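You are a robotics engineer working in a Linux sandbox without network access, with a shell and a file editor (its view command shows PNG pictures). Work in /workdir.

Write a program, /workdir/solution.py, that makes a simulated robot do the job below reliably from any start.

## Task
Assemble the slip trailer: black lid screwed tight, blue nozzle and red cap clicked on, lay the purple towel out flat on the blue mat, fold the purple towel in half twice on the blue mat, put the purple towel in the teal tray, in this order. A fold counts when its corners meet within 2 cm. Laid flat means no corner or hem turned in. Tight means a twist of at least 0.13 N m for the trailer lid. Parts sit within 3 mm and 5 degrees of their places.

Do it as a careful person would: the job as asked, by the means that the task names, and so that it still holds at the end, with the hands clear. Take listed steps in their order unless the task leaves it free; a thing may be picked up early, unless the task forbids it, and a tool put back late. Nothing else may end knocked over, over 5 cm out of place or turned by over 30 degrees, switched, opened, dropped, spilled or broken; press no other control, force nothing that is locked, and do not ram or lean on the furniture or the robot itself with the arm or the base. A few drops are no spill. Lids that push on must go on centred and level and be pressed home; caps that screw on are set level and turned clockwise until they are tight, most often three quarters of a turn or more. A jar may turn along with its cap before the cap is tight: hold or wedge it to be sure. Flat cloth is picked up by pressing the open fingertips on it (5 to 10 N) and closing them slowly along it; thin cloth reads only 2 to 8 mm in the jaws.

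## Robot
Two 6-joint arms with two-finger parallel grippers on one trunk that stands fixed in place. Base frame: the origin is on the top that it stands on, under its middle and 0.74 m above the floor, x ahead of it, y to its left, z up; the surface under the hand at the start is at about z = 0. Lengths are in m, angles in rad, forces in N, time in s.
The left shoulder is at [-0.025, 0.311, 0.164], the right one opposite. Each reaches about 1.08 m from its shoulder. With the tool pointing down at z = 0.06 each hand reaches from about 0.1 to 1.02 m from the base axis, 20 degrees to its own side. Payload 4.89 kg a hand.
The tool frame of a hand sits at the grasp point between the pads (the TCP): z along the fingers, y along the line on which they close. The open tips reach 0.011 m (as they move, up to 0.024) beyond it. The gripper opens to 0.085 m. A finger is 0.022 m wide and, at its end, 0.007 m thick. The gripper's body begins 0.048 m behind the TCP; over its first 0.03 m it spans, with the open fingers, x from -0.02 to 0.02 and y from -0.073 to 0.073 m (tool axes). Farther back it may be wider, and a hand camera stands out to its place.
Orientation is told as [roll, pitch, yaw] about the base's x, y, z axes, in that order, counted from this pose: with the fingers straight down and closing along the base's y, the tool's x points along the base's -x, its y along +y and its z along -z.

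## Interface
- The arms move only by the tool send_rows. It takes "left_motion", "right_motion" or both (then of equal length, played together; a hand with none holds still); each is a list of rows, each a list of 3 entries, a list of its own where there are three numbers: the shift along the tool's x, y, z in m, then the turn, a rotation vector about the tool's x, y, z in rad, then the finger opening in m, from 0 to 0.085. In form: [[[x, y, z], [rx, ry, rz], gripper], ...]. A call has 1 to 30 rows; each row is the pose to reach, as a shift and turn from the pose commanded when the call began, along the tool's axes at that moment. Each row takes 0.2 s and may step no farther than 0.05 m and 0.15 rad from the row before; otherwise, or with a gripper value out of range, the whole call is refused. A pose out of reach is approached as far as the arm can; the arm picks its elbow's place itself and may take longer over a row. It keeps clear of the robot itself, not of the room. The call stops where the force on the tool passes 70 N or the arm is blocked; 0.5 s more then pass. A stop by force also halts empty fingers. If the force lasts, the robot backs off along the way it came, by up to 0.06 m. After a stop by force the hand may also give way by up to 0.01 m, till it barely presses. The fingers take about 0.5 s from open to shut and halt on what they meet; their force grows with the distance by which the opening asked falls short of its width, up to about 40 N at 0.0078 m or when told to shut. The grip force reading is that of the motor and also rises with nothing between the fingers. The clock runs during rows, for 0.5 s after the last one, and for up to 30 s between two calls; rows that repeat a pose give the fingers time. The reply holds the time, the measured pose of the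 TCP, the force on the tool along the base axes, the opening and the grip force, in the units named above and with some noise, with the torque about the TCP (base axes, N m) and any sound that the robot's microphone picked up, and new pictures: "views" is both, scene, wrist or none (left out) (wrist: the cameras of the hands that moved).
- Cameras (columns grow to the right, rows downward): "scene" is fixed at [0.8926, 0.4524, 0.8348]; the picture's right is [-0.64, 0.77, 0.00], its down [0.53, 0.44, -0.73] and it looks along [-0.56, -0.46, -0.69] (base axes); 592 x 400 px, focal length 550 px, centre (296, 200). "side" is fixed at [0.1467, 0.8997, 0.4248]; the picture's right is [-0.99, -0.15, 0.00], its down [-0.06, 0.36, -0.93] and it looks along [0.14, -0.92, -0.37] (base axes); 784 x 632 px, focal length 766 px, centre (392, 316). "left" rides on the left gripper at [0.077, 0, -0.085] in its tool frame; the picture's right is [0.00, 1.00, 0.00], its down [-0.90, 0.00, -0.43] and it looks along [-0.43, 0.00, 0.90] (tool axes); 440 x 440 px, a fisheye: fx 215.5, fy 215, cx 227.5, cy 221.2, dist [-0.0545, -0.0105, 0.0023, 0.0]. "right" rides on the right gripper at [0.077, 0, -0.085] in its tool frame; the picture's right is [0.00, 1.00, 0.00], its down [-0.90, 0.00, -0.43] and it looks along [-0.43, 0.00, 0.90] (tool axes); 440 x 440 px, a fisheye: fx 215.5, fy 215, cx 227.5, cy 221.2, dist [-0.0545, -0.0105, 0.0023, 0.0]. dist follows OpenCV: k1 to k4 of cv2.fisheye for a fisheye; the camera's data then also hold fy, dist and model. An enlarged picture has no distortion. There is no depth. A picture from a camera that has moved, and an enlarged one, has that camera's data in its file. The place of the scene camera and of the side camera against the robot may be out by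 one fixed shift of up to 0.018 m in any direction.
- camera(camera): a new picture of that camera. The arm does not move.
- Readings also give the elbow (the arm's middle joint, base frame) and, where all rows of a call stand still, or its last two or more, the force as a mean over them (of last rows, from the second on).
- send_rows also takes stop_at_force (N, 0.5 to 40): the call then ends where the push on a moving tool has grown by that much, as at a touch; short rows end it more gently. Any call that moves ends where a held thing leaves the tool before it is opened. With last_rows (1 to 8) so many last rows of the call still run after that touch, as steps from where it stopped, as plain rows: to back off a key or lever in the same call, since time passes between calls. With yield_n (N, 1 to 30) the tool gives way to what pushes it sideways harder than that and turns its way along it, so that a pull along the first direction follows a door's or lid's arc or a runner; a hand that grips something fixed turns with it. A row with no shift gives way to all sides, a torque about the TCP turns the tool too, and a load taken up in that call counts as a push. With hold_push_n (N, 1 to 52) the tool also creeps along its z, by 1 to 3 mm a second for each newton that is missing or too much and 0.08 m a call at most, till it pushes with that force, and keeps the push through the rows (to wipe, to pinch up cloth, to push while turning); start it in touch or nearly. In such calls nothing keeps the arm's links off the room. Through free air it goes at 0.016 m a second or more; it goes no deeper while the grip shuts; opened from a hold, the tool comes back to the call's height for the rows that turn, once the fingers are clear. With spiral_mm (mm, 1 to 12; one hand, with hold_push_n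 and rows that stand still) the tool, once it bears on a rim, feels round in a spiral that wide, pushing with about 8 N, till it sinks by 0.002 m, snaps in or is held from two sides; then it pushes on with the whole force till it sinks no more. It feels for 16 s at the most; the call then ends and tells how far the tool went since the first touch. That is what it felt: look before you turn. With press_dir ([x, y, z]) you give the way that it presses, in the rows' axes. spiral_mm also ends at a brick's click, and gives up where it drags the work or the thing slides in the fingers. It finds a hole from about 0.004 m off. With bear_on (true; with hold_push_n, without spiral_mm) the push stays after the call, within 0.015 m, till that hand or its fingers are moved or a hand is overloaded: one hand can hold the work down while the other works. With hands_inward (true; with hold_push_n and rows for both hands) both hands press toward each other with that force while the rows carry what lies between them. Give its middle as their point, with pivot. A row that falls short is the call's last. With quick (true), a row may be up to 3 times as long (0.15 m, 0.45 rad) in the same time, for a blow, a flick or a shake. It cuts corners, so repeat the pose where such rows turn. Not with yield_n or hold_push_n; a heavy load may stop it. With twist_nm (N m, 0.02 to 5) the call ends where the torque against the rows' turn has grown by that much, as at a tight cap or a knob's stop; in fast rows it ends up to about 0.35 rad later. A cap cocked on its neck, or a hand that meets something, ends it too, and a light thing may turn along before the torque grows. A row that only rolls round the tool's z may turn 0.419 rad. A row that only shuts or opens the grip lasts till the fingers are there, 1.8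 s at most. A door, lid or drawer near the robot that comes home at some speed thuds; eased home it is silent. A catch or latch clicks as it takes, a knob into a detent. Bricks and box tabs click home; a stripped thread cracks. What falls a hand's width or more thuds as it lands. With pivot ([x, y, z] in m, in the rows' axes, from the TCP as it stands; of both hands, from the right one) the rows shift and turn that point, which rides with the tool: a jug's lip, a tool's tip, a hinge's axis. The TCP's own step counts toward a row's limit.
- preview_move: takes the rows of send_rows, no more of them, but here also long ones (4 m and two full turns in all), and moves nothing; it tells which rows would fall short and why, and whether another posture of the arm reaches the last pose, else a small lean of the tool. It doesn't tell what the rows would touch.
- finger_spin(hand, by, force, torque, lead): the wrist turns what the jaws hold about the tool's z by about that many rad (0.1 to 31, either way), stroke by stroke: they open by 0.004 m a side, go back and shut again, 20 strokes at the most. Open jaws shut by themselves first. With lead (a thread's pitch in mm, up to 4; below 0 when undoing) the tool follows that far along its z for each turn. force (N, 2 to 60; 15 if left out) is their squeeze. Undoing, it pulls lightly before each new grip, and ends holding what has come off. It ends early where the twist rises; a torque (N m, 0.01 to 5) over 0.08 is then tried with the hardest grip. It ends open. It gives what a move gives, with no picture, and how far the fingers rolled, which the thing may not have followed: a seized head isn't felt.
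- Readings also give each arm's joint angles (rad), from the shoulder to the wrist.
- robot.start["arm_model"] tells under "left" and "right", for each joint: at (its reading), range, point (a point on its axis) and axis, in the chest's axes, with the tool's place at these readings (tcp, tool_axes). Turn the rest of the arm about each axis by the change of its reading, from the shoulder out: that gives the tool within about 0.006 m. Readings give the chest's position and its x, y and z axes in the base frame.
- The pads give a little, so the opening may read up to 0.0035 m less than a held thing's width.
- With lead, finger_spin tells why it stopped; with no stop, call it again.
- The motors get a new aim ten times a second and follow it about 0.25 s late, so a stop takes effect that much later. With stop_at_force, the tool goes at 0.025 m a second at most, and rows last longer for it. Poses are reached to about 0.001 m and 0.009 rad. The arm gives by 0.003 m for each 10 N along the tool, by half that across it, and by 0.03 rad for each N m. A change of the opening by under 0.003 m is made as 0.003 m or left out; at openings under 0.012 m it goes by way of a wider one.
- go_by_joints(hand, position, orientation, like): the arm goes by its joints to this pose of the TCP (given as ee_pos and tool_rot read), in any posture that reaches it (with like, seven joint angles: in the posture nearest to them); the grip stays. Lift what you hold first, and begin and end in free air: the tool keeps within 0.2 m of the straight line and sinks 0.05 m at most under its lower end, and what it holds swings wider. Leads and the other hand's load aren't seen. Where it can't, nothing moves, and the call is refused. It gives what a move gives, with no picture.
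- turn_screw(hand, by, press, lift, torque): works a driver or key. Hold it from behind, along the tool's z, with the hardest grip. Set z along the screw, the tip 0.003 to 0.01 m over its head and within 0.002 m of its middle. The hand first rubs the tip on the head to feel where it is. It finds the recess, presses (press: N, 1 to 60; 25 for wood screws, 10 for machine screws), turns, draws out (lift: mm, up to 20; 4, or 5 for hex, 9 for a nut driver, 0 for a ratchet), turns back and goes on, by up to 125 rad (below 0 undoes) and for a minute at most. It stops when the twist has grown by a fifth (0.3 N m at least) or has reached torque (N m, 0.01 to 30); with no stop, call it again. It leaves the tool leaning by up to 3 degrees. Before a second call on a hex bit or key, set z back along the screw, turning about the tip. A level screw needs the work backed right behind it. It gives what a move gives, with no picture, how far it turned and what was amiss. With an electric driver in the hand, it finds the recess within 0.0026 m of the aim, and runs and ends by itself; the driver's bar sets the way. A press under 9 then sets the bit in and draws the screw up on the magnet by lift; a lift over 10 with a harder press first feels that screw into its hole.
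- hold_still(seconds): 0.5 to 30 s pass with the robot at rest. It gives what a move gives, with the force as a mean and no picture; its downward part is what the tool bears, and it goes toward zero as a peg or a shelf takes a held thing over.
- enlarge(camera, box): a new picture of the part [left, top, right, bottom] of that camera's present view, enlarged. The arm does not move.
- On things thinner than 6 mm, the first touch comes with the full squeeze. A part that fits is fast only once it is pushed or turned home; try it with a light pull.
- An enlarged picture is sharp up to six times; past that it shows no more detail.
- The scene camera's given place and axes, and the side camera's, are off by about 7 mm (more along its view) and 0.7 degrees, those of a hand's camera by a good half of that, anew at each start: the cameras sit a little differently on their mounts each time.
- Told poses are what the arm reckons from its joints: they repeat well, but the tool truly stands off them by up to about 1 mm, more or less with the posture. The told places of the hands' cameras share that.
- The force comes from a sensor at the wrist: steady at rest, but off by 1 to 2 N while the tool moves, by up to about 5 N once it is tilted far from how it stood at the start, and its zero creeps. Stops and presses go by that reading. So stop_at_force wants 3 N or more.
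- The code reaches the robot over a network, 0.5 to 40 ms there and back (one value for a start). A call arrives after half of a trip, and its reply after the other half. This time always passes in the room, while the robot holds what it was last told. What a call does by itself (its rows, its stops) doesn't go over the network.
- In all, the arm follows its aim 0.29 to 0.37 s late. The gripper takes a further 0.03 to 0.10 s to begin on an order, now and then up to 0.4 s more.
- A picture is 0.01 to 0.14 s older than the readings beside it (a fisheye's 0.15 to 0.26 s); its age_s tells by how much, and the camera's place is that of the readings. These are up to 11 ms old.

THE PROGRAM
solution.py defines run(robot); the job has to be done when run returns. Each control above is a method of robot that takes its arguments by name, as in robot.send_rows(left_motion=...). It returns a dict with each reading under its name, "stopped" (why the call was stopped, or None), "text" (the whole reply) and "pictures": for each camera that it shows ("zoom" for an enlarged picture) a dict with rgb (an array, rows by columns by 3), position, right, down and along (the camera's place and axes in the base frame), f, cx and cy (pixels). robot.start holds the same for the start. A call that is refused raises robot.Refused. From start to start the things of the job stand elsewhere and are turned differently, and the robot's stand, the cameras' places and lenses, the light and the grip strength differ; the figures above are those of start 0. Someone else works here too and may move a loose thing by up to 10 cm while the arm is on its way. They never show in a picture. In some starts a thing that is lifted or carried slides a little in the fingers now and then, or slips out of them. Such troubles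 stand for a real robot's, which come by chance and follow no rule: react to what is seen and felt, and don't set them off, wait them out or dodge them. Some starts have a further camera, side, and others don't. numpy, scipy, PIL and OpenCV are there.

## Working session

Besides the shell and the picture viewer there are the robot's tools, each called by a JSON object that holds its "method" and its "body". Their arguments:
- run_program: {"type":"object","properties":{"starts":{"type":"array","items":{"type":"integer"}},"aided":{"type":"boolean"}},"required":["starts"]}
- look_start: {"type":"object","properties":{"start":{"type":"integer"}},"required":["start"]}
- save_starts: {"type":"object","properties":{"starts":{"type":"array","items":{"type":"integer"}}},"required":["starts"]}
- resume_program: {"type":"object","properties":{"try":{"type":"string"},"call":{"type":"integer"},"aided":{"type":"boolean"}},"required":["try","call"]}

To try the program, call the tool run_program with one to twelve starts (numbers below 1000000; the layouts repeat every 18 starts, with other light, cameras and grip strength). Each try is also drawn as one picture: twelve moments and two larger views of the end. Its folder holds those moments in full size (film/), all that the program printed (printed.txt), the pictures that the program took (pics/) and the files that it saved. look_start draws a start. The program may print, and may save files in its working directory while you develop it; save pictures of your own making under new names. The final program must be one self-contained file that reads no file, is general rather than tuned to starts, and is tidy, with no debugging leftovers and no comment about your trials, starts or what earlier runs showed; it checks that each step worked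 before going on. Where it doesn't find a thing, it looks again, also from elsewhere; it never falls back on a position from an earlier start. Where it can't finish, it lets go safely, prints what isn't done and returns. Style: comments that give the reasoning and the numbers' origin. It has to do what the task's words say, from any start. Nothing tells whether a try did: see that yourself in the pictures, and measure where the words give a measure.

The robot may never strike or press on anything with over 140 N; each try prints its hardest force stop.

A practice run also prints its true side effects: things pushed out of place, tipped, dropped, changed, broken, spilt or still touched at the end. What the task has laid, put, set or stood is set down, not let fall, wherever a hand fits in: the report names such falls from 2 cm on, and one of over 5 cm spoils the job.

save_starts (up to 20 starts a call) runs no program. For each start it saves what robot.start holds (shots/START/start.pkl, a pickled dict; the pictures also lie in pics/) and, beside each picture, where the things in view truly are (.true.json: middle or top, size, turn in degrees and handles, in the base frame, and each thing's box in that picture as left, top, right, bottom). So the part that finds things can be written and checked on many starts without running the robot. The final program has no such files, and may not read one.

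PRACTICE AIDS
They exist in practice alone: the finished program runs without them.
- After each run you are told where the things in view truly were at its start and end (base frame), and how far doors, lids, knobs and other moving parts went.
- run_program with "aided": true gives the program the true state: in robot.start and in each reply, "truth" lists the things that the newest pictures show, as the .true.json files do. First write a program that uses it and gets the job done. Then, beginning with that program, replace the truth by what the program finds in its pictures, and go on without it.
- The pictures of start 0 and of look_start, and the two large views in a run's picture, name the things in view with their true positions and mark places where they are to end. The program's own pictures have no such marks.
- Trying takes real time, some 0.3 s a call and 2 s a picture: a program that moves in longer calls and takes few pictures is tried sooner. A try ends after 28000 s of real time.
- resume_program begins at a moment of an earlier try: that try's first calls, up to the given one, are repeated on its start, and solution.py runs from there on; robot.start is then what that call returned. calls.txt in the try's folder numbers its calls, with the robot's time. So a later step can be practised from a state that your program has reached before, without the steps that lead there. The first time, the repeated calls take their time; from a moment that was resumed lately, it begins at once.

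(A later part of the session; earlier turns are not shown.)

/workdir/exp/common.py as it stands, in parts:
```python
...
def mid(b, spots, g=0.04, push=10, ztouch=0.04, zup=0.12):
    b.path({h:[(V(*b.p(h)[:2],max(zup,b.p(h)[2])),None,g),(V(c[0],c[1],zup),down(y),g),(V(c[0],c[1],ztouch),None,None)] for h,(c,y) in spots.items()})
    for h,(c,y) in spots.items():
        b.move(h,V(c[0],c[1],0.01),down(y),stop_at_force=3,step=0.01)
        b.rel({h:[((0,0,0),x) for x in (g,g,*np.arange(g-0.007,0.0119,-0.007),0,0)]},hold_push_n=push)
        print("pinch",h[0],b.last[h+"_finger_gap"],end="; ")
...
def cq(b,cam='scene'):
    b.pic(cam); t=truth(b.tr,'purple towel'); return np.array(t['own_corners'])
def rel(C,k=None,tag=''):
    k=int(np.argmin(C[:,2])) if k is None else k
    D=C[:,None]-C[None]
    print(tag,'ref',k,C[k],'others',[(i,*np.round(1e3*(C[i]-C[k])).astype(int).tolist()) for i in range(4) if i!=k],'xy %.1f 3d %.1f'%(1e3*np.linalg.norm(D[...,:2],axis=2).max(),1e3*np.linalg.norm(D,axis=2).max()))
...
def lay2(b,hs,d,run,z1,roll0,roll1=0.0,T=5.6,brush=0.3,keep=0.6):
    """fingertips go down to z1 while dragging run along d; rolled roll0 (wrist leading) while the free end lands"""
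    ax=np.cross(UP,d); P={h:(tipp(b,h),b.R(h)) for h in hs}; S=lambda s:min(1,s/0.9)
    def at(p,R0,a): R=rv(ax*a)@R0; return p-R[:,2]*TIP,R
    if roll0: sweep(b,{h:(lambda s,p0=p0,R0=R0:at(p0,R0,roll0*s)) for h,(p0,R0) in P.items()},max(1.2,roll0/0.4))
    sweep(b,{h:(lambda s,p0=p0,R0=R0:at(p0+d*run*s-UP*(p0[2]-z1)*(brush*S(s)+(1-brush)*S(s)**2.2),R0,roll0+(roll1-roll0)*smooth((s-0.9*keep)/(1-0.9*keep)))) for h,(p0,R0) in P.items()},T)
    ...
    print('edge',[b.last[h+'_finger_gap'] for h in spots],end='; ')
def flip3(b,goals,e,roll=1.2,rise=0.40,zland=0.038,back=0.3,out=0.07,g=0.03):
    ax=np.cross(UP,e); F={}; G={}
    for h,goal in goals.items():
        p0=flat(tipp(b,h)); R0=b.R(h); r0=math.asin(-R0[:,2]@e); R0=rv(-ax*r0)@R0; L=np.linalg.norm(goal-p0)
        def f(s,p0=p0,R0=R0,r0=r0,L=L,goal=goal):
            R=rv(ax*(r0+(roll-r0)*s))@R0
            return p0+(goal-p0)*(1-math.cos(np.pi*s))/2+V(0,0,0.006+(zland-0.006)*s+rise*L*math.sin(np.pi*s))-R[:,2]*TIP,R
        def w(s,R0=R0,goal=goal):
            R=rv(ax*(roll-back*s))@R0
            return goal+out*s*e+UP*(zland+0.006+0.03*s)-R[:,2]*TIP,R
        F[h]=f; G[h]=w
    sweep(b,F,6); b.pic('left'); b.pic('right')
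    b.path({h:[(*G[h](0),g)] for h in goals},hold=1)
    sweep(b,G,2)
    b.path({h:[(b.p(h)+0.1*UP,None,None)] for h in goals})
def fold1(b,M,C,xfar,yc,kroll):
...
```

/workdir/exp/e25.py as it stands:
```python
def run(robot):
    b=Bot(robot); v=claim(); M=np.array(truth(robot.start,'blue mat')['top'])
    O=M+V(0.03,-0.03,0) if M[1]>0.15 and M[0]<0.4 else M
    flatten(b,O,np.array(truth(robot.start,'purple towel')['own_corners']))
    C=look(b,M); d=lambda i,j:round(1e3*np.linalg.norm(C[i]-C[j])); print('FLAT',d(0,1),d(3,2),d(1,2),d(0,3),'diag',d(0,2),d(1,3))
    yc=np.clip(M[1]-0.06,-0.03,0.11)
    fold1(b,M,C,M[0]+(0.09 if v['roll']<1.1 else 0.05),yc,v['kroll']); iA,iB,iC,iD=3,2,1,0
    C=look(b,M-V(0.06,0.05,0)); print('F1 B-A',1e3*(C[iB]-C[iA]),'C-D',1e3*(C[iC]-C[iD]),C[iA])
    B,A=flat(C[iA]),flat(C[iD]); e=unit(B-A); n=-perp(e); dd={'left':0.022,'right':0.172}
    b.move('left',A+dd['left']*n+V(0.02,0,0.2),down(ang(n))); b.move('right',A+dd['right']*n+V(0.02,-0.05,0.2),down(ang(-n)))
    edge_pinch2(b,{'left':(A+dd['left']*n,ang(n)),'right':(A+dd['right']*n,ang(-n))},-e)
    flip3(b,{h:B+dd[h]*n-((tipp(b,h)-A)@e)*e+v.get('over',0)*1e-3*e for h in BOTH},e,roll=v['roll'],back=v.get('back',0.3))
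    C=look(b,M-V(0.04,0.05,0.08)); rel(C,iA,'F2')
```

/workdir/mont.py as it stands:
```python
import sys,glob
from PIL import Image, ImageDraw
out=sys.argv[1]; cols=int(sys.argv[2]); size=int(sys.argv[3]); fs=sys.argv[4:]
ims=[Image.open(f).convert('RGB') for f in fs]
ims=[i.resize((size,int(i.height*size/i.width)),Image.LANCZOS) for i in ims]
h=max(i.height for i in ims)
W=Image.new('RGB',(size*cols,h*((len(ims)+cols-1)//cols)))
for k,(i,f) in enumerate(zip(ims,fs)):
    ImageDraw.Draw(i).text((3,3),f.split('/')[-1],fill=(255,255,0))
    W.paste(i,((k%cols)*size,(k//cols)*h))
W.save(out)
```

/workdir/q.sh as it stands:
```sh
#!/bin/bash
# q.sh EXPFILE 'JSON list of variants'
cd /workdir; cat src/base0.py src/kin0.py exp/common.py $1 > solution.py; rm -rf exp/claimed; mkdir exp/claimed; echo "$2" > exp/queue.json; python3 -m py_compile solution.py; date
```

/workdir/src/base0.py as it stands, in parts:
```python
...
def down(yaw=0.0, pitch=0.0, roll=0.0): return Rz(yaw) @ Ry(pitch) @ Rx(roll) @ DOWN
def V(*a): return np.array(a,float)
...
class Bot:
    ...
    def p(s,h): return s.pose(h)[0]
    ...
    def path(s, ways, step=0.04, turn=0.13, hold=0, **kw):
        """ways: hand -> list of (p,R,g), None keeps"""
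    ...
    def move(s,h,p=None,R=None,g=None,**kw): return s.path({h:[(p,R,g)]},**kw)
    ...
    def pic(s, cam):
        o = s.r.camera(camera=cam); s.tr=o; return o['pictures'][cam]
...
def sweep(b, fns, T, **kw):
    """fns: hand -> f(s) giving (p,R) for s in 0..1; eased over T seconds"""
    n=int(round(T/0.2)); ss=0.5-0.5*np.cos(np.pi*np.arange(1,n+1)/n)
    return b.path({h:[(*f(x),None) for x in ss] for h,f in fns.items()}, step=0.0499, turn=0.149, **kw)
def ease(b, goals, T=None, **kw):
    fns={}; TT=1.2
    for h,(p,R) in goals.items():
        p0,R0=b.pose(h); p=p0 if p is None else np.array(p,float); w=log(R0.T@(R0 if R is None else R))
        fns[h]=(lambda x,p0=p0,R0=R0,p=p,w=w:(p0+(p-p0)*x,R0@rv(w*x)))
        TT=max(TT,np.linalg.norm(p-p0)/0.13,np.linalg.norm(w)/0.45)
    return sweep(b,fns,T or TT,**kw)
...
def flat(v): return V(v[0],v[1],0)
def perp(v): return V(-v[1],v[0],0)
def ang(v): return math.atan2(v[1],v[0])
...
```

{"method": "run_program", "body": {"starts": [0,15,8,13,4,6], "aided": true}}

```text
start 0: the program ran to its end; ended at 145 s after 61 calls; force stops 0; side effects: none; picture: runs/029_start0/film.png
truly, at the start (base frame, m): slip trailer bottle middle [0.543, -0.162, 0.042], turned 14.0 degrees; trailer lid middle [0.409, -0.198, 0.013], turned -108.0 degrees; trailer nozzle middle [0.233, -0.135, 0.007], turned -75.0 degrees; nozzle cap middle [0.278, -0.233, 0.008], turned 59.0 degrees; purple towel middle [0.3, 0.172, 0.021], its own corners [[0.219, 0.154, 0.003], [0.323, 0.248, 0.004], [0.432, 0.155, 0.003], [0.239, 0.075, 0.003]], 29% lying open; blue mat top [0.42, 0.125, 0.0], turned -90.0 degrees; teal tray top [0.489, -0.382, 0.004], turned -85.0 degrees; teal tray middle [0.489, -0.382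, 0.02], turned 5.0 degrees
truly, at the end (base frame, m): slip trailer bottle middle [0.543, -0.162, 0.042], turned 14.0 degrees; trailer lid middle [0.409, -0.198, 0.013], turned -108.0 degrees; trailer nozzle middle [0.233, -0.135, 0.007], turned -75.0 degrees; nozzle cap middle [0.278, -0.233, 0.008], turned 59.0 degrees; purple towel middle [0.437, 0.051, 0.012], its own corners [[0.495, 0.142, 0.027], [0.511, 0.143, 0.015], [0.506, 0.145, 0.009], [0.498, 0.143, 0.003]], 28% lying open; blue mat top [0.42, 0.125, 0.0], turned -90.0 degrees; teal tray top [0.489, -0.382, 0.004], turned -85.0 degrees; teal tray middle [0.489, -0.382, 0.02], turned 5.0 degrees; clay pat middle [0.86, -0.275, 0.134], turned -79.0 degrees; clay pat middle [0.86, -0.35, 0.134], turned -81.0 degrees
truly, parts that move: clay scale tare button slides from 0 (shut) to 2 (open) mm: -0 at the start, -0 to -0 on the way, -0 at the end
VARIANT {'kroll': 0.8, 'roll': 1.05}
hem r 0.0049; FLAT 397 384 266 275 diag 483 467
pinch r 0.0041; pinch l 0.0043; F1 B-A [7. 2. 8.] C-D [8. 6. 8.] [0.506 0.141 0.003]
edge [0.0084, 0.0081]; F2 ref 3 [0.498 0.143 0.003] others [(0, -3, -1, 24), (1, 13, 0, 12), (2, 8, 2, 6)] xy 16.0 3d 24.2

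start 15: the program ran to its end; ended at 139 s after 61 calls; force stops 0; side effects: none; picture: runs/029_start15/film.png
truly, at the start (base frame, m): slip trailer bottle middle [0.119, -0.085, 0.042], turned -110.0 degrees; trailer lid middle [0.21, -0.16, 0.013], turned -161.0 degrees; trailer nozzle middle [0.499, -0.137, 0.007], turned -173.0 degrees; nozzle cap middle [0.309, -0.167, 0.008], turned 119.0 degrees; purple towel middle [0.25, 0.222, 0.021], its own corners [[0.169, 0.204, 0.003], [0.273, 0.298, 0.004], [0.382, 0.205, 0.003], [0.189, 0.125, 0.003]], 29% lying open; blue mat top [0.37, 0.175, 0.0], turned -90.0 degrees; teal tray top [0.315, -0.351, 0.004], turned -80.0 degrees; round sponge middle [0.82, -0.41, 0.134]; clay pat middle [0.81, -0.15, 0.134], turned -79.0 degrees; teal tray middle [0.315, -0.351, 0.02], turned 10.0 degrees; clay pat middle [0.81, -0.3, 0.134], turned -81.0 degrees; clay pat middle [0.81, -0.225, 0.134], turned -79.0 degrees; tile press die tray middle [0.92, -0.612, 0.141], slid to 0.0 (shut 0.0, open 0.115); word stamp middle [0.79, -0.81, 0.149], turned -175.0 degrees
truly, at the end (base frame, m): slip trailer bottle middle [0.119, -0.085, 0.042], turned -110.0 degrees; trailer lid middle [0.21, -0.16, 0.013], turned -161.0 degrees; trailer nozzle middle [0.499, -0.137, 0.007], turned -173.0 degrees; nozzle cap middle [0.309, -0.167, 0.008], turned 119.0 degrees; purple towel middle [0.389, 0.1, 0.011], its own corners [[0.445, 0.194, 0.025], [0.459, 0.195, 0.016], [0.462, 0.191, 0.009], [0.448, 0.193, 0.003]], 27% lying open; blue mat top [0.37, 0.175, 0.0], turned -90.0 degrees; teal tray top [0.315, -0.351, 0.004], turned -80.0 degrees; teal tray middle [0.315, -0.351, 0.02], turned 10.0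 degrees; clay pat middle [0.81, -0.3, 0.134], turned -81.0 degrees; clay pat middle [0.81, -0.225, 0.134], turned -79.0 degrees; round sponge middle [0.82, -0.41, 0.134]; clay pat middle [0.81, -0.15, 0.134], turned -79.0 degrees
truly, parts that move: tile press die tray slides from 0 (shut) to 115 (open) mm: 0 at the start, 0 to 0 on the way, 0 at the end; clay scale tare button slides from 0 (shut) to 2 (open) mm: -0 at the start, -0 to -0 on the way, -0 at the end
VARIANT {'kroll': 0.9, 'roll': 1.05}
hem r 0.0045; FLAT 398 382 270 265 diag 480 465
pinch r 0.0045; pinch l 0.0045; F1 B-A [14. -3.  6.] C-D [12.  6.  5.] [0.453 0.191 0.003]
edge [0.0081, 0.0135]; F2 ref 3 [0.448 0.193 0.003] others [(0, -3, 1, 22), (1, 11, 2, 13), (2, 14, -2, 6)] xy 17.3 3d 23.5

start 8: the program ran to its end; ended at 154 s after 61 calls; force stops 0; side effects: none; picture: runs/029_start8/film.png
truly, at the start (base frame, m): slip trailer bottle middle [0.584, -0.116, 0.042], turned 92.0 degrees; trailer lid middle [0.16, -0.069, 0.013], turned 109.0 degrees; trailer nozzle middle [0.245, -0.153, 0.007], turned -60.0 degrees; nozzle cap middle [0.453, -0.114, 0.008], turned -153.0 degrees; purple towel middle [0.3, 0.222, 0.021], its own corners [[0.219, 0.204, 0.003], [0.323, 0.298, 0.004], [0.432, 0.205, 0.003], [0.239, 0.124, 0.003]], 29% lying open; blue mat top [0.42, 0.175, 0.0], turned -90.0 degrees; teal tray top [0.527, -0.344, 0.004], turned -116.0 degrees; teal tray middle [0.527, -0.344, 0.02], turned -26.0 degrees; clay pat middle [0.86, -0.15, 0.134], turned -79.0 degrees; round sponge middle [0.87, -0.41, 0.134]; clay pat middle [0.86, -0.3, 0.134], turned -81.0 degrees; clay pat middle [0.86, -0.225, 0.134], turned -79.0 degrees
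truly, at the end (base frame, m): slip trailer bottle middle [0.584, -0.116, 0.042], turned 92.0 degrees; trailer lid middle [0.16, -0.069, 0.013], turned 109.0 degrees; trailer nozzle middle [0.245, -0.153, 0.007], turned -60.0 degrees; nozzle cap middle [0.453, -0.114, 0.008], turned -153.0 degrees; purple towel middle [0.446, 0.099, 0.013], its own corners [[0.504, 0.185, 0.029], [0.52, 0.199, 0.009], [0.504, 0.194, 0.007], [0.495, 0.191, 0.003]], 28% lying open; blue mat top [0.42, 0.175, 0.0], turned -90.0 degrees; teal tray top [0.527, -0.344, 0.004], turned -116.0 degrees; teal tray middle [0.527, -0.344, 0.02], turned -26.0 degrees; clay pat middle [0.86, -0.3, 0.134], turned -81.0 degrees; clay pat middle [0.86, -0.225, 0.134], turned -79.0 degrees
truly, parts that move: clay scale tare button slides from 0 (shut) to 2 (open) mm: -0 at the start, -0 to -0 on the way, -0 at the end
VARIANT {'kroll': 0.9, 'roll': 0.85, 'back': 0}
hem r 0.0041; FLAT 397 384 265 272 diag 479 469
pinch r 0.0052; pinch l 0.0043; F1 B-A [10.  3.  6.] C-D [9. 8. 7.] [0.502 0.191 0.003]
edge [0.0084, 0.0087]; F2 ref 3 [0.495 0.191 0.003] others [(0, 9, -6, 26), (1, 25, 8, 6), (2, 9, 3, 4)] xy 26.2 3d 29.2

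start 13: the program ran to its end; ended at 143 s after 61 calls; force stops 0; side effects: none; picture: runs/029_start13/film.png
truly, at the start (base frame, m): slip trailer bottle middle [0.547, -0.265, 0.042], turned -45.0 degrees; trailer lid middle [0.442, -0.273, 0.013], turned -2.0 degrees; trailer nozzle middle [0.277, -0.293, 0.007], turned -9.0 degrees; nozzle cap middle [0.166, -0.289, 0.008], turned -148.0 degrees; purple towel middle [0.25, 0.072, 0.021], its own corners [[0.169, 0.054, 0.003], [0.273, 0.148, 0.004], [0.382, 0.055, 0.003], [0.189, -0.025, 0.003]], 29% lying open; blue mat top [0.37, 0.025, 0.0], turned -90.0 degrees; teal tray top [0.312, -0.505, 0.004], turned -89.0 degrees; clay pat middle [0.81, -0.3, 0.134], turned -79.0 degrees; clay pat middle [0.81, -0.375, 0.134], turned -79.0 degrees; clay pat middle [0.81, -0.45, 0.134], turned -81.0 degrees; clay scale tare button middle [0.945, -0.324, 0.139], slid to -0.0 (shut 0.0, open 0.002); round sponge middle [0.82, -0.56, 0.134]; clay scale middle [1.0, -0.41, 0.129], turned 180.0 degrees
truly, at the end (base frame, m): slip trailer bottle middle [0.547, -0.265, 0.042], turned -45.0 degrees; trailer lid middle [0.442, -0.273, 0.013], turned -2.0 degrees; trailer nozzle middle [0.277, -0.293, 0.007], turned -9.0 degrees; nozzle cap middle [0.166, -0.289, 0.008], turned -148.0 degrees; purple towel middle [0.35, -0.046, 0.012], its own corners [[0.407, 0.041, 0.029], [0.424, 0.046, 0.013], [0.421, 0.047, 0.008], [0.41, 0.043, 0.003]], 27% lying open; blue mat top [0.37, 0.025, 0.0], turned -90.0 degrees; teal tray top [0.312, -0.505, 0.004], turned -89.0 degrees; teal tray middle [0.312, -0.505, 0.02], turned 1.0 degrees; clay pat middle [0.81, -0.3, 0.134], turned -79.0 degrees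; clay pat middle [0.81, -0.375, 0.134], turned -79.0 degrees; clay pat middle [0.81, -0.45, 0.134], turned -81.0 degrees
truly, parts that move: clay scale tare button slides from 0 (shut) to 2 (open) mm: -0 at the start, -0 to -0 on the way, -0 at the end
VARIANT {'kroll': 0.7, 'roll': 1.2}
hem r 0.0044; FLAT 395 383 267 271 diag 476 470
pinch r 0.0039; pinch l 0.0044; F1 B-A [10.  3.  6.] C-D [10.  6. 14.] [0.417 0.041 0.003]
edge [0.0085, 0.0131]; F2 ref 3 [0.41  0.043 0.003] others [(0, -3, -2, 26), (1, 14, 3, 10), (2, 11, 4, 5)] xy 17.7 3d 26.2

start 4: the program ran to its end; ended at 144 s after 61 calls; force stops 0; side effects: none; picture: runs/029_start4/film.png
truly, at the start (base frame, m): slip trailer bottle middle [0.427, -0.225, 0.042], turned -122.0 degrees; trailer lid middle [0.155, -0.22, 0.013], turned -87.0 degrees; trailer nozzle middle [0.309, -0.23, 0.007], turned -28.0 degrees; nozzle cap middle [0.501, -0.227, 0.008], turned 64.0 degrees; purple towel middle [0.25, 0.122, 0.021], its own corners [[0.169, 0.104, 0.003], [0.273, 0.198, 0.004], [0.382, 0.105, 0.003], [0.189, 0.025, 0.003]], 29% lying open; blue mat top [0.37, 0.075, 0.0], turned -90.0 degrees; teal tray top [0.361, -0.447, 0.004], turned -101.0 degrees; teal tray middle [0.361, -0.447, 0.02], turned -11.0 degrees; clay pat middle [0.81, -0.25, 0.134], turned -79.0 degrees; clay pat middle [0.81, -0.325, 0.134], turned -79.0 degrees; clay pat middle [0.81, -0.4, 0.134], turned -81.0 degrees
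truly, at the end (base frame, m): slip trailer bottle middle [0.427, -0.225, 0.042], turned -122.0 degrees; trailer lid middle [0.155, -0.22, 0.013], turned -87.0 degrees; trailer nozzle middle [0.309, -0.23, 0.007], turned -28.0 degrees; nozzle cap middle [0.501, -0.227, 0.008], turned 64.0 degrees; purple towel middle [0.388, 0.006, 0.012], its own corners [[0.444, 0.097, 0.028], [0.46, 0.1, 0.015], [0.455, 0.101, 0.009], [0.446, 0.098, 0.003]], 28% lying open; blue mat top [0.37, 0.075, 0.0], turned -90.0 degrees; teal tray top [0.361, -0.447, 0.004], turned -101.0 degrees; teal tray middle [0.361, -0.447, 0.02], turned -11.0 degrees; clay pat middle [0.81, -0.325, 0.134], turned -79.0 degrees; clay pat middle [0.81, -0.25, 0.134], turned -79.0 degrees; clay pat middle [0.81, -0.4, 0.134], turned -81.0 degrees
truly, parts that move: clay scale tare button slides from 0 (shut) to 2 (open) mm: -0 at the start, -0 to -0 on the way, -0 at the end
VARIANT {'kroll': 0.8, 'roll': 0.85}
hem r 0.0053; FLAT 397 383 266 271 diag 480 467
pinch r 0.0042; pinch l 0.0046; F1 B-A [9. 2. 7.] C-D [10.  6.  6.] [0.452 0.096 0.003]
edge [0.0084, 0.0129]; F2 ref 3 [0.446 0.098 0.003] others [(0, -2, -1, 25), (1, 14, 2, 12), (2, 9, 3, 6)] xy 16.3 3d 25.1

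start 6: the program ran to its end; ended at 144 s after 61 calls; force stops 0; side effects: none; picture: runs/029_start6/film.png
truly, at the start (base frame, m): slip trailer bottle middle [0.625, -0.283, 0.042], turned 106.0 degrees; trailer lid middle [0.452, -0.262, 0.013], turned 144.0 degrees; trailer nozzle middle [0.363, -0.27, 0.007], turned 154.0 degrees; nozzle cap middle [0.515, -0.31, 0.008], turned 6.0 degrees; purple towel middle [0.3, 0.072, 0.021], its own corners [[0.219, 0.054, 0.003], [0.323, 0.148, 0.004], [0.432, 0.055, 0.003], [0.239, -0.026, 0.003]], 29% lying open; blue mat top [0.42, 0.025, 0.0], turned -90.0 degrees; teal tray top [0.343, -0.499, 0.004], turned -71.0 degrees; teal tray middle [0.343, -0.499, 0.02], turned 19.0 degrees; clay pat middle [0.86, -0.45, 0.134], turned -81.0 degrees
truly, at the end (base frame, m): slip trailer bottle middle [0.625, -0.283, 0.042], turned 106.0 degrees; trailer lid middle [0.452, -0.262, 0.013], turned 144.0 degrees; trailer nozzle middle [0.363, -0.27, 0.007], turned 154.0 degrees; nozzle cap middle [0.515, -0.31, 0.008], turned 6.0 degrees; purple towel middle [0.438, -0.04, 0.012], its own corners [[0.494, 0.052, 0.028], [0.51, 0.055, 0.014], [0.508, 0.055, 0.008], [0.494, 0.053, 0.003]], 27% lying open; blue mat top [0.42, 0.025, 0.0], turned -90.0 degrees; teal tray top [0.343, -0.499, 0.004], turned -71.0 degrees; teal tray middle [0.343, -0.499, 0.02], turned 19.0 degrees; clay pat middle [0.86, -0.3, 0.134], turned -79.0 degrees; clay pat middle [0.86, -0.375, 0.134], turned -79.0 degrees
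truly, parts that move: clay scale tare button slides from 0 (shut) to 2 (open) mm: -0 at the start, -0 to -0 on the way, -0 at the end
VARIANT {'kroll': 0.8, 'roll': 0.6, 'back': 0}
hem r 0.0043; FLAT 398 383 269 263 diag 479 465
pinch r 0.004; pinch l 0.0043; F1 B-A [14.  2.  5.] C-D [11.  6.  6.] [0.502 0.05  0.003]
edge [0.0083, 0.0133]; F2 ref 3 [0.494 0.053 0.003] others [(0, 0, -1, 25), (1, 16, 2, 11), (2, 14, 2, 5)] xy 16.3 3d 25.0
```

```bash
cd /workdir; ls -d runs/* | tail -6; python3 mont.py v/m.png 6 300 $(for r in $(ls -d runs/* | tail -6); do ls $r/pics/*_left.png | tail -3; done)
```

```text
runs/029_start0
runs/029_start13
runs/029_start15
runs/029_start4
runs/029_start6
runs/029_start8
```

View /workdir/v/m.png

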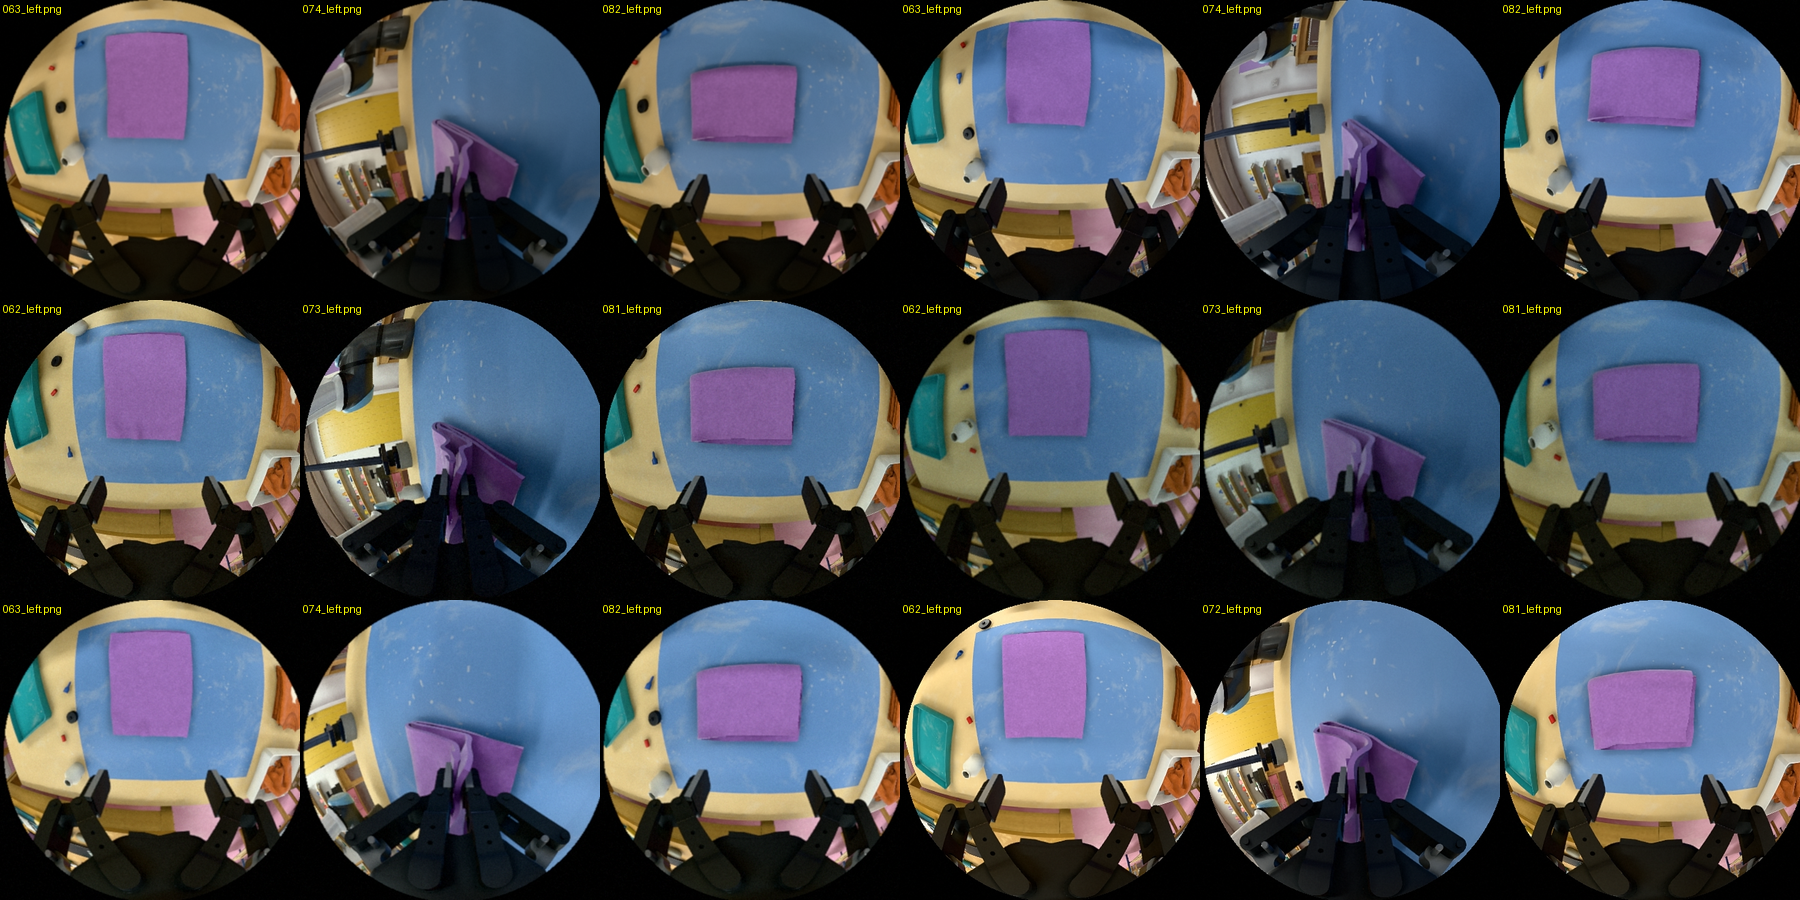

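```bash
cd /workdir
python3 - <<'E'
s=open('/workdir/exp/common.py').read()
s=s.replace("def flip3(b,goals,e,roll=1.2,rise=0.40,zland=0.038,back=0.3,out=0.07,g=0.03):","def flip3(b,goals,e,roll=1.2,rise=0.40,zland=0.038,back=0.3,out=0.07,g=0.03,tug=0,up=0.03):")
s=s.replace("sweep(b,F,6); b.pic('left'); b.pic('right')","""sweep(b,F,6)
    if tug: b.path({h:[(F[h](1)[0]+e*tug*k,None,None) for k in (0.5,1,1,0.5,0,0)] for h in goals})
    rel(cq(b,'left'),3,'held')""")
s=s.replace("UP*(zland+0.006+0.03*s)","UP*(zland+0.006+up*s)")
s+='''
def carry(b,C,e,T,u,inset=0.04,side=0.07,g=0.06,roll=0.0,push=10,run=0.11,zland=0.028):
    h='right'; n=-perp(e); c=flat(C.mean(0))-inset*e+side*n
    b.move('left',V(0.4,0.5,0.35)); b.move(h,c+0.25*UP,down(ang(-n)))
    mid(b,{h:(c,ang(-n))},g=g,ztouch=0.062,push=push)
    ease(b,{h:(b.p(h)+V(0,0,0.28)-0.03*e,None)}); rel(cq(b,'right'),3,'hang')
    d=-perp(u); c=T+(0.1-side)*u-0.09*d
    ease(b,{h:(c+0.3*UP,down(ang(u)))})
    ease(b,{h:(c+0.16*UP,None)})
    ease(b,{h:(c+(0.14-inset+0.02)*UP,None)})
    lay2(b,[h],d,run,zland,roll,T=3.6,brush=0.4)
    rel(cq(b,'right'),3,'landed')
    b.path({h:[(b.p(h)+d*(x-0.015)/2,None,x) for x in (*np.arange(0.025,g+0.006,0.01),g+0.005)]}); b.move(h,b.p(h)+V(0,0,0.15))
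    b.move(h,T+V(0.06,0,0.16),down(),0.085); C=cq(b,h); rel(C,3,'TRAY'); print('drag dir',d)
'''
open('/workdir/exp/common.py','w').write(s)
s=open('/workdir/exp/e25.py').read()
s=s.replace("e,roll=v['roll'],back=v.get('back',0.3))","e,**v['flip'])").replace("(0.09 if v['roll']<1.1 else 0.05)","0.10")
s+='''    t=[x for x in robot.start['truth'] if x['name']=='teal tray' and 'top' in x][0]; y=math.radians(t['yaw']+90)
    carry(b,C,e,flat(t['top']),V(math.cos(y),math.sin(y),0),**v['carry'])
'''
open('/workdir/exp/e26.py','w').write(s)
E
./q.sh exp/e26.py '[{"kroll":0.8,"flip":{"roll":0.7,"back":0.1,"tug":0.01},"carry":{}},{"kroll":0.8,"flip":{"roll":0.7,"back":0.1,"zland":0.028},"carry":{"side":0.09}},{"kroll":0.8,"flip":{"roll":0.7,"back":0.1,"zland":0.05,"up":0.02},"carry":{"side":0.05}},{"kroll":0.8,"flip":{"roll":0.7,"back":0.1,"g":0.045},"carry":{"roll":0.5}},{"kroll":0.8,"flip":{"roll":0.45,"back":0,"rise":0.45},"carry":{"inset":0.05,"g":0.07,"side":0.08,"run":0.10}},{"kroll":0.8,"over":3,"flip":{"roll":0.7,"back":0.1,"rise":0.33},"carry":{"inset":0.034,"g":0.05}}]'
```

```text
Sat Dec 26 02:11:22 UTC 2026
```

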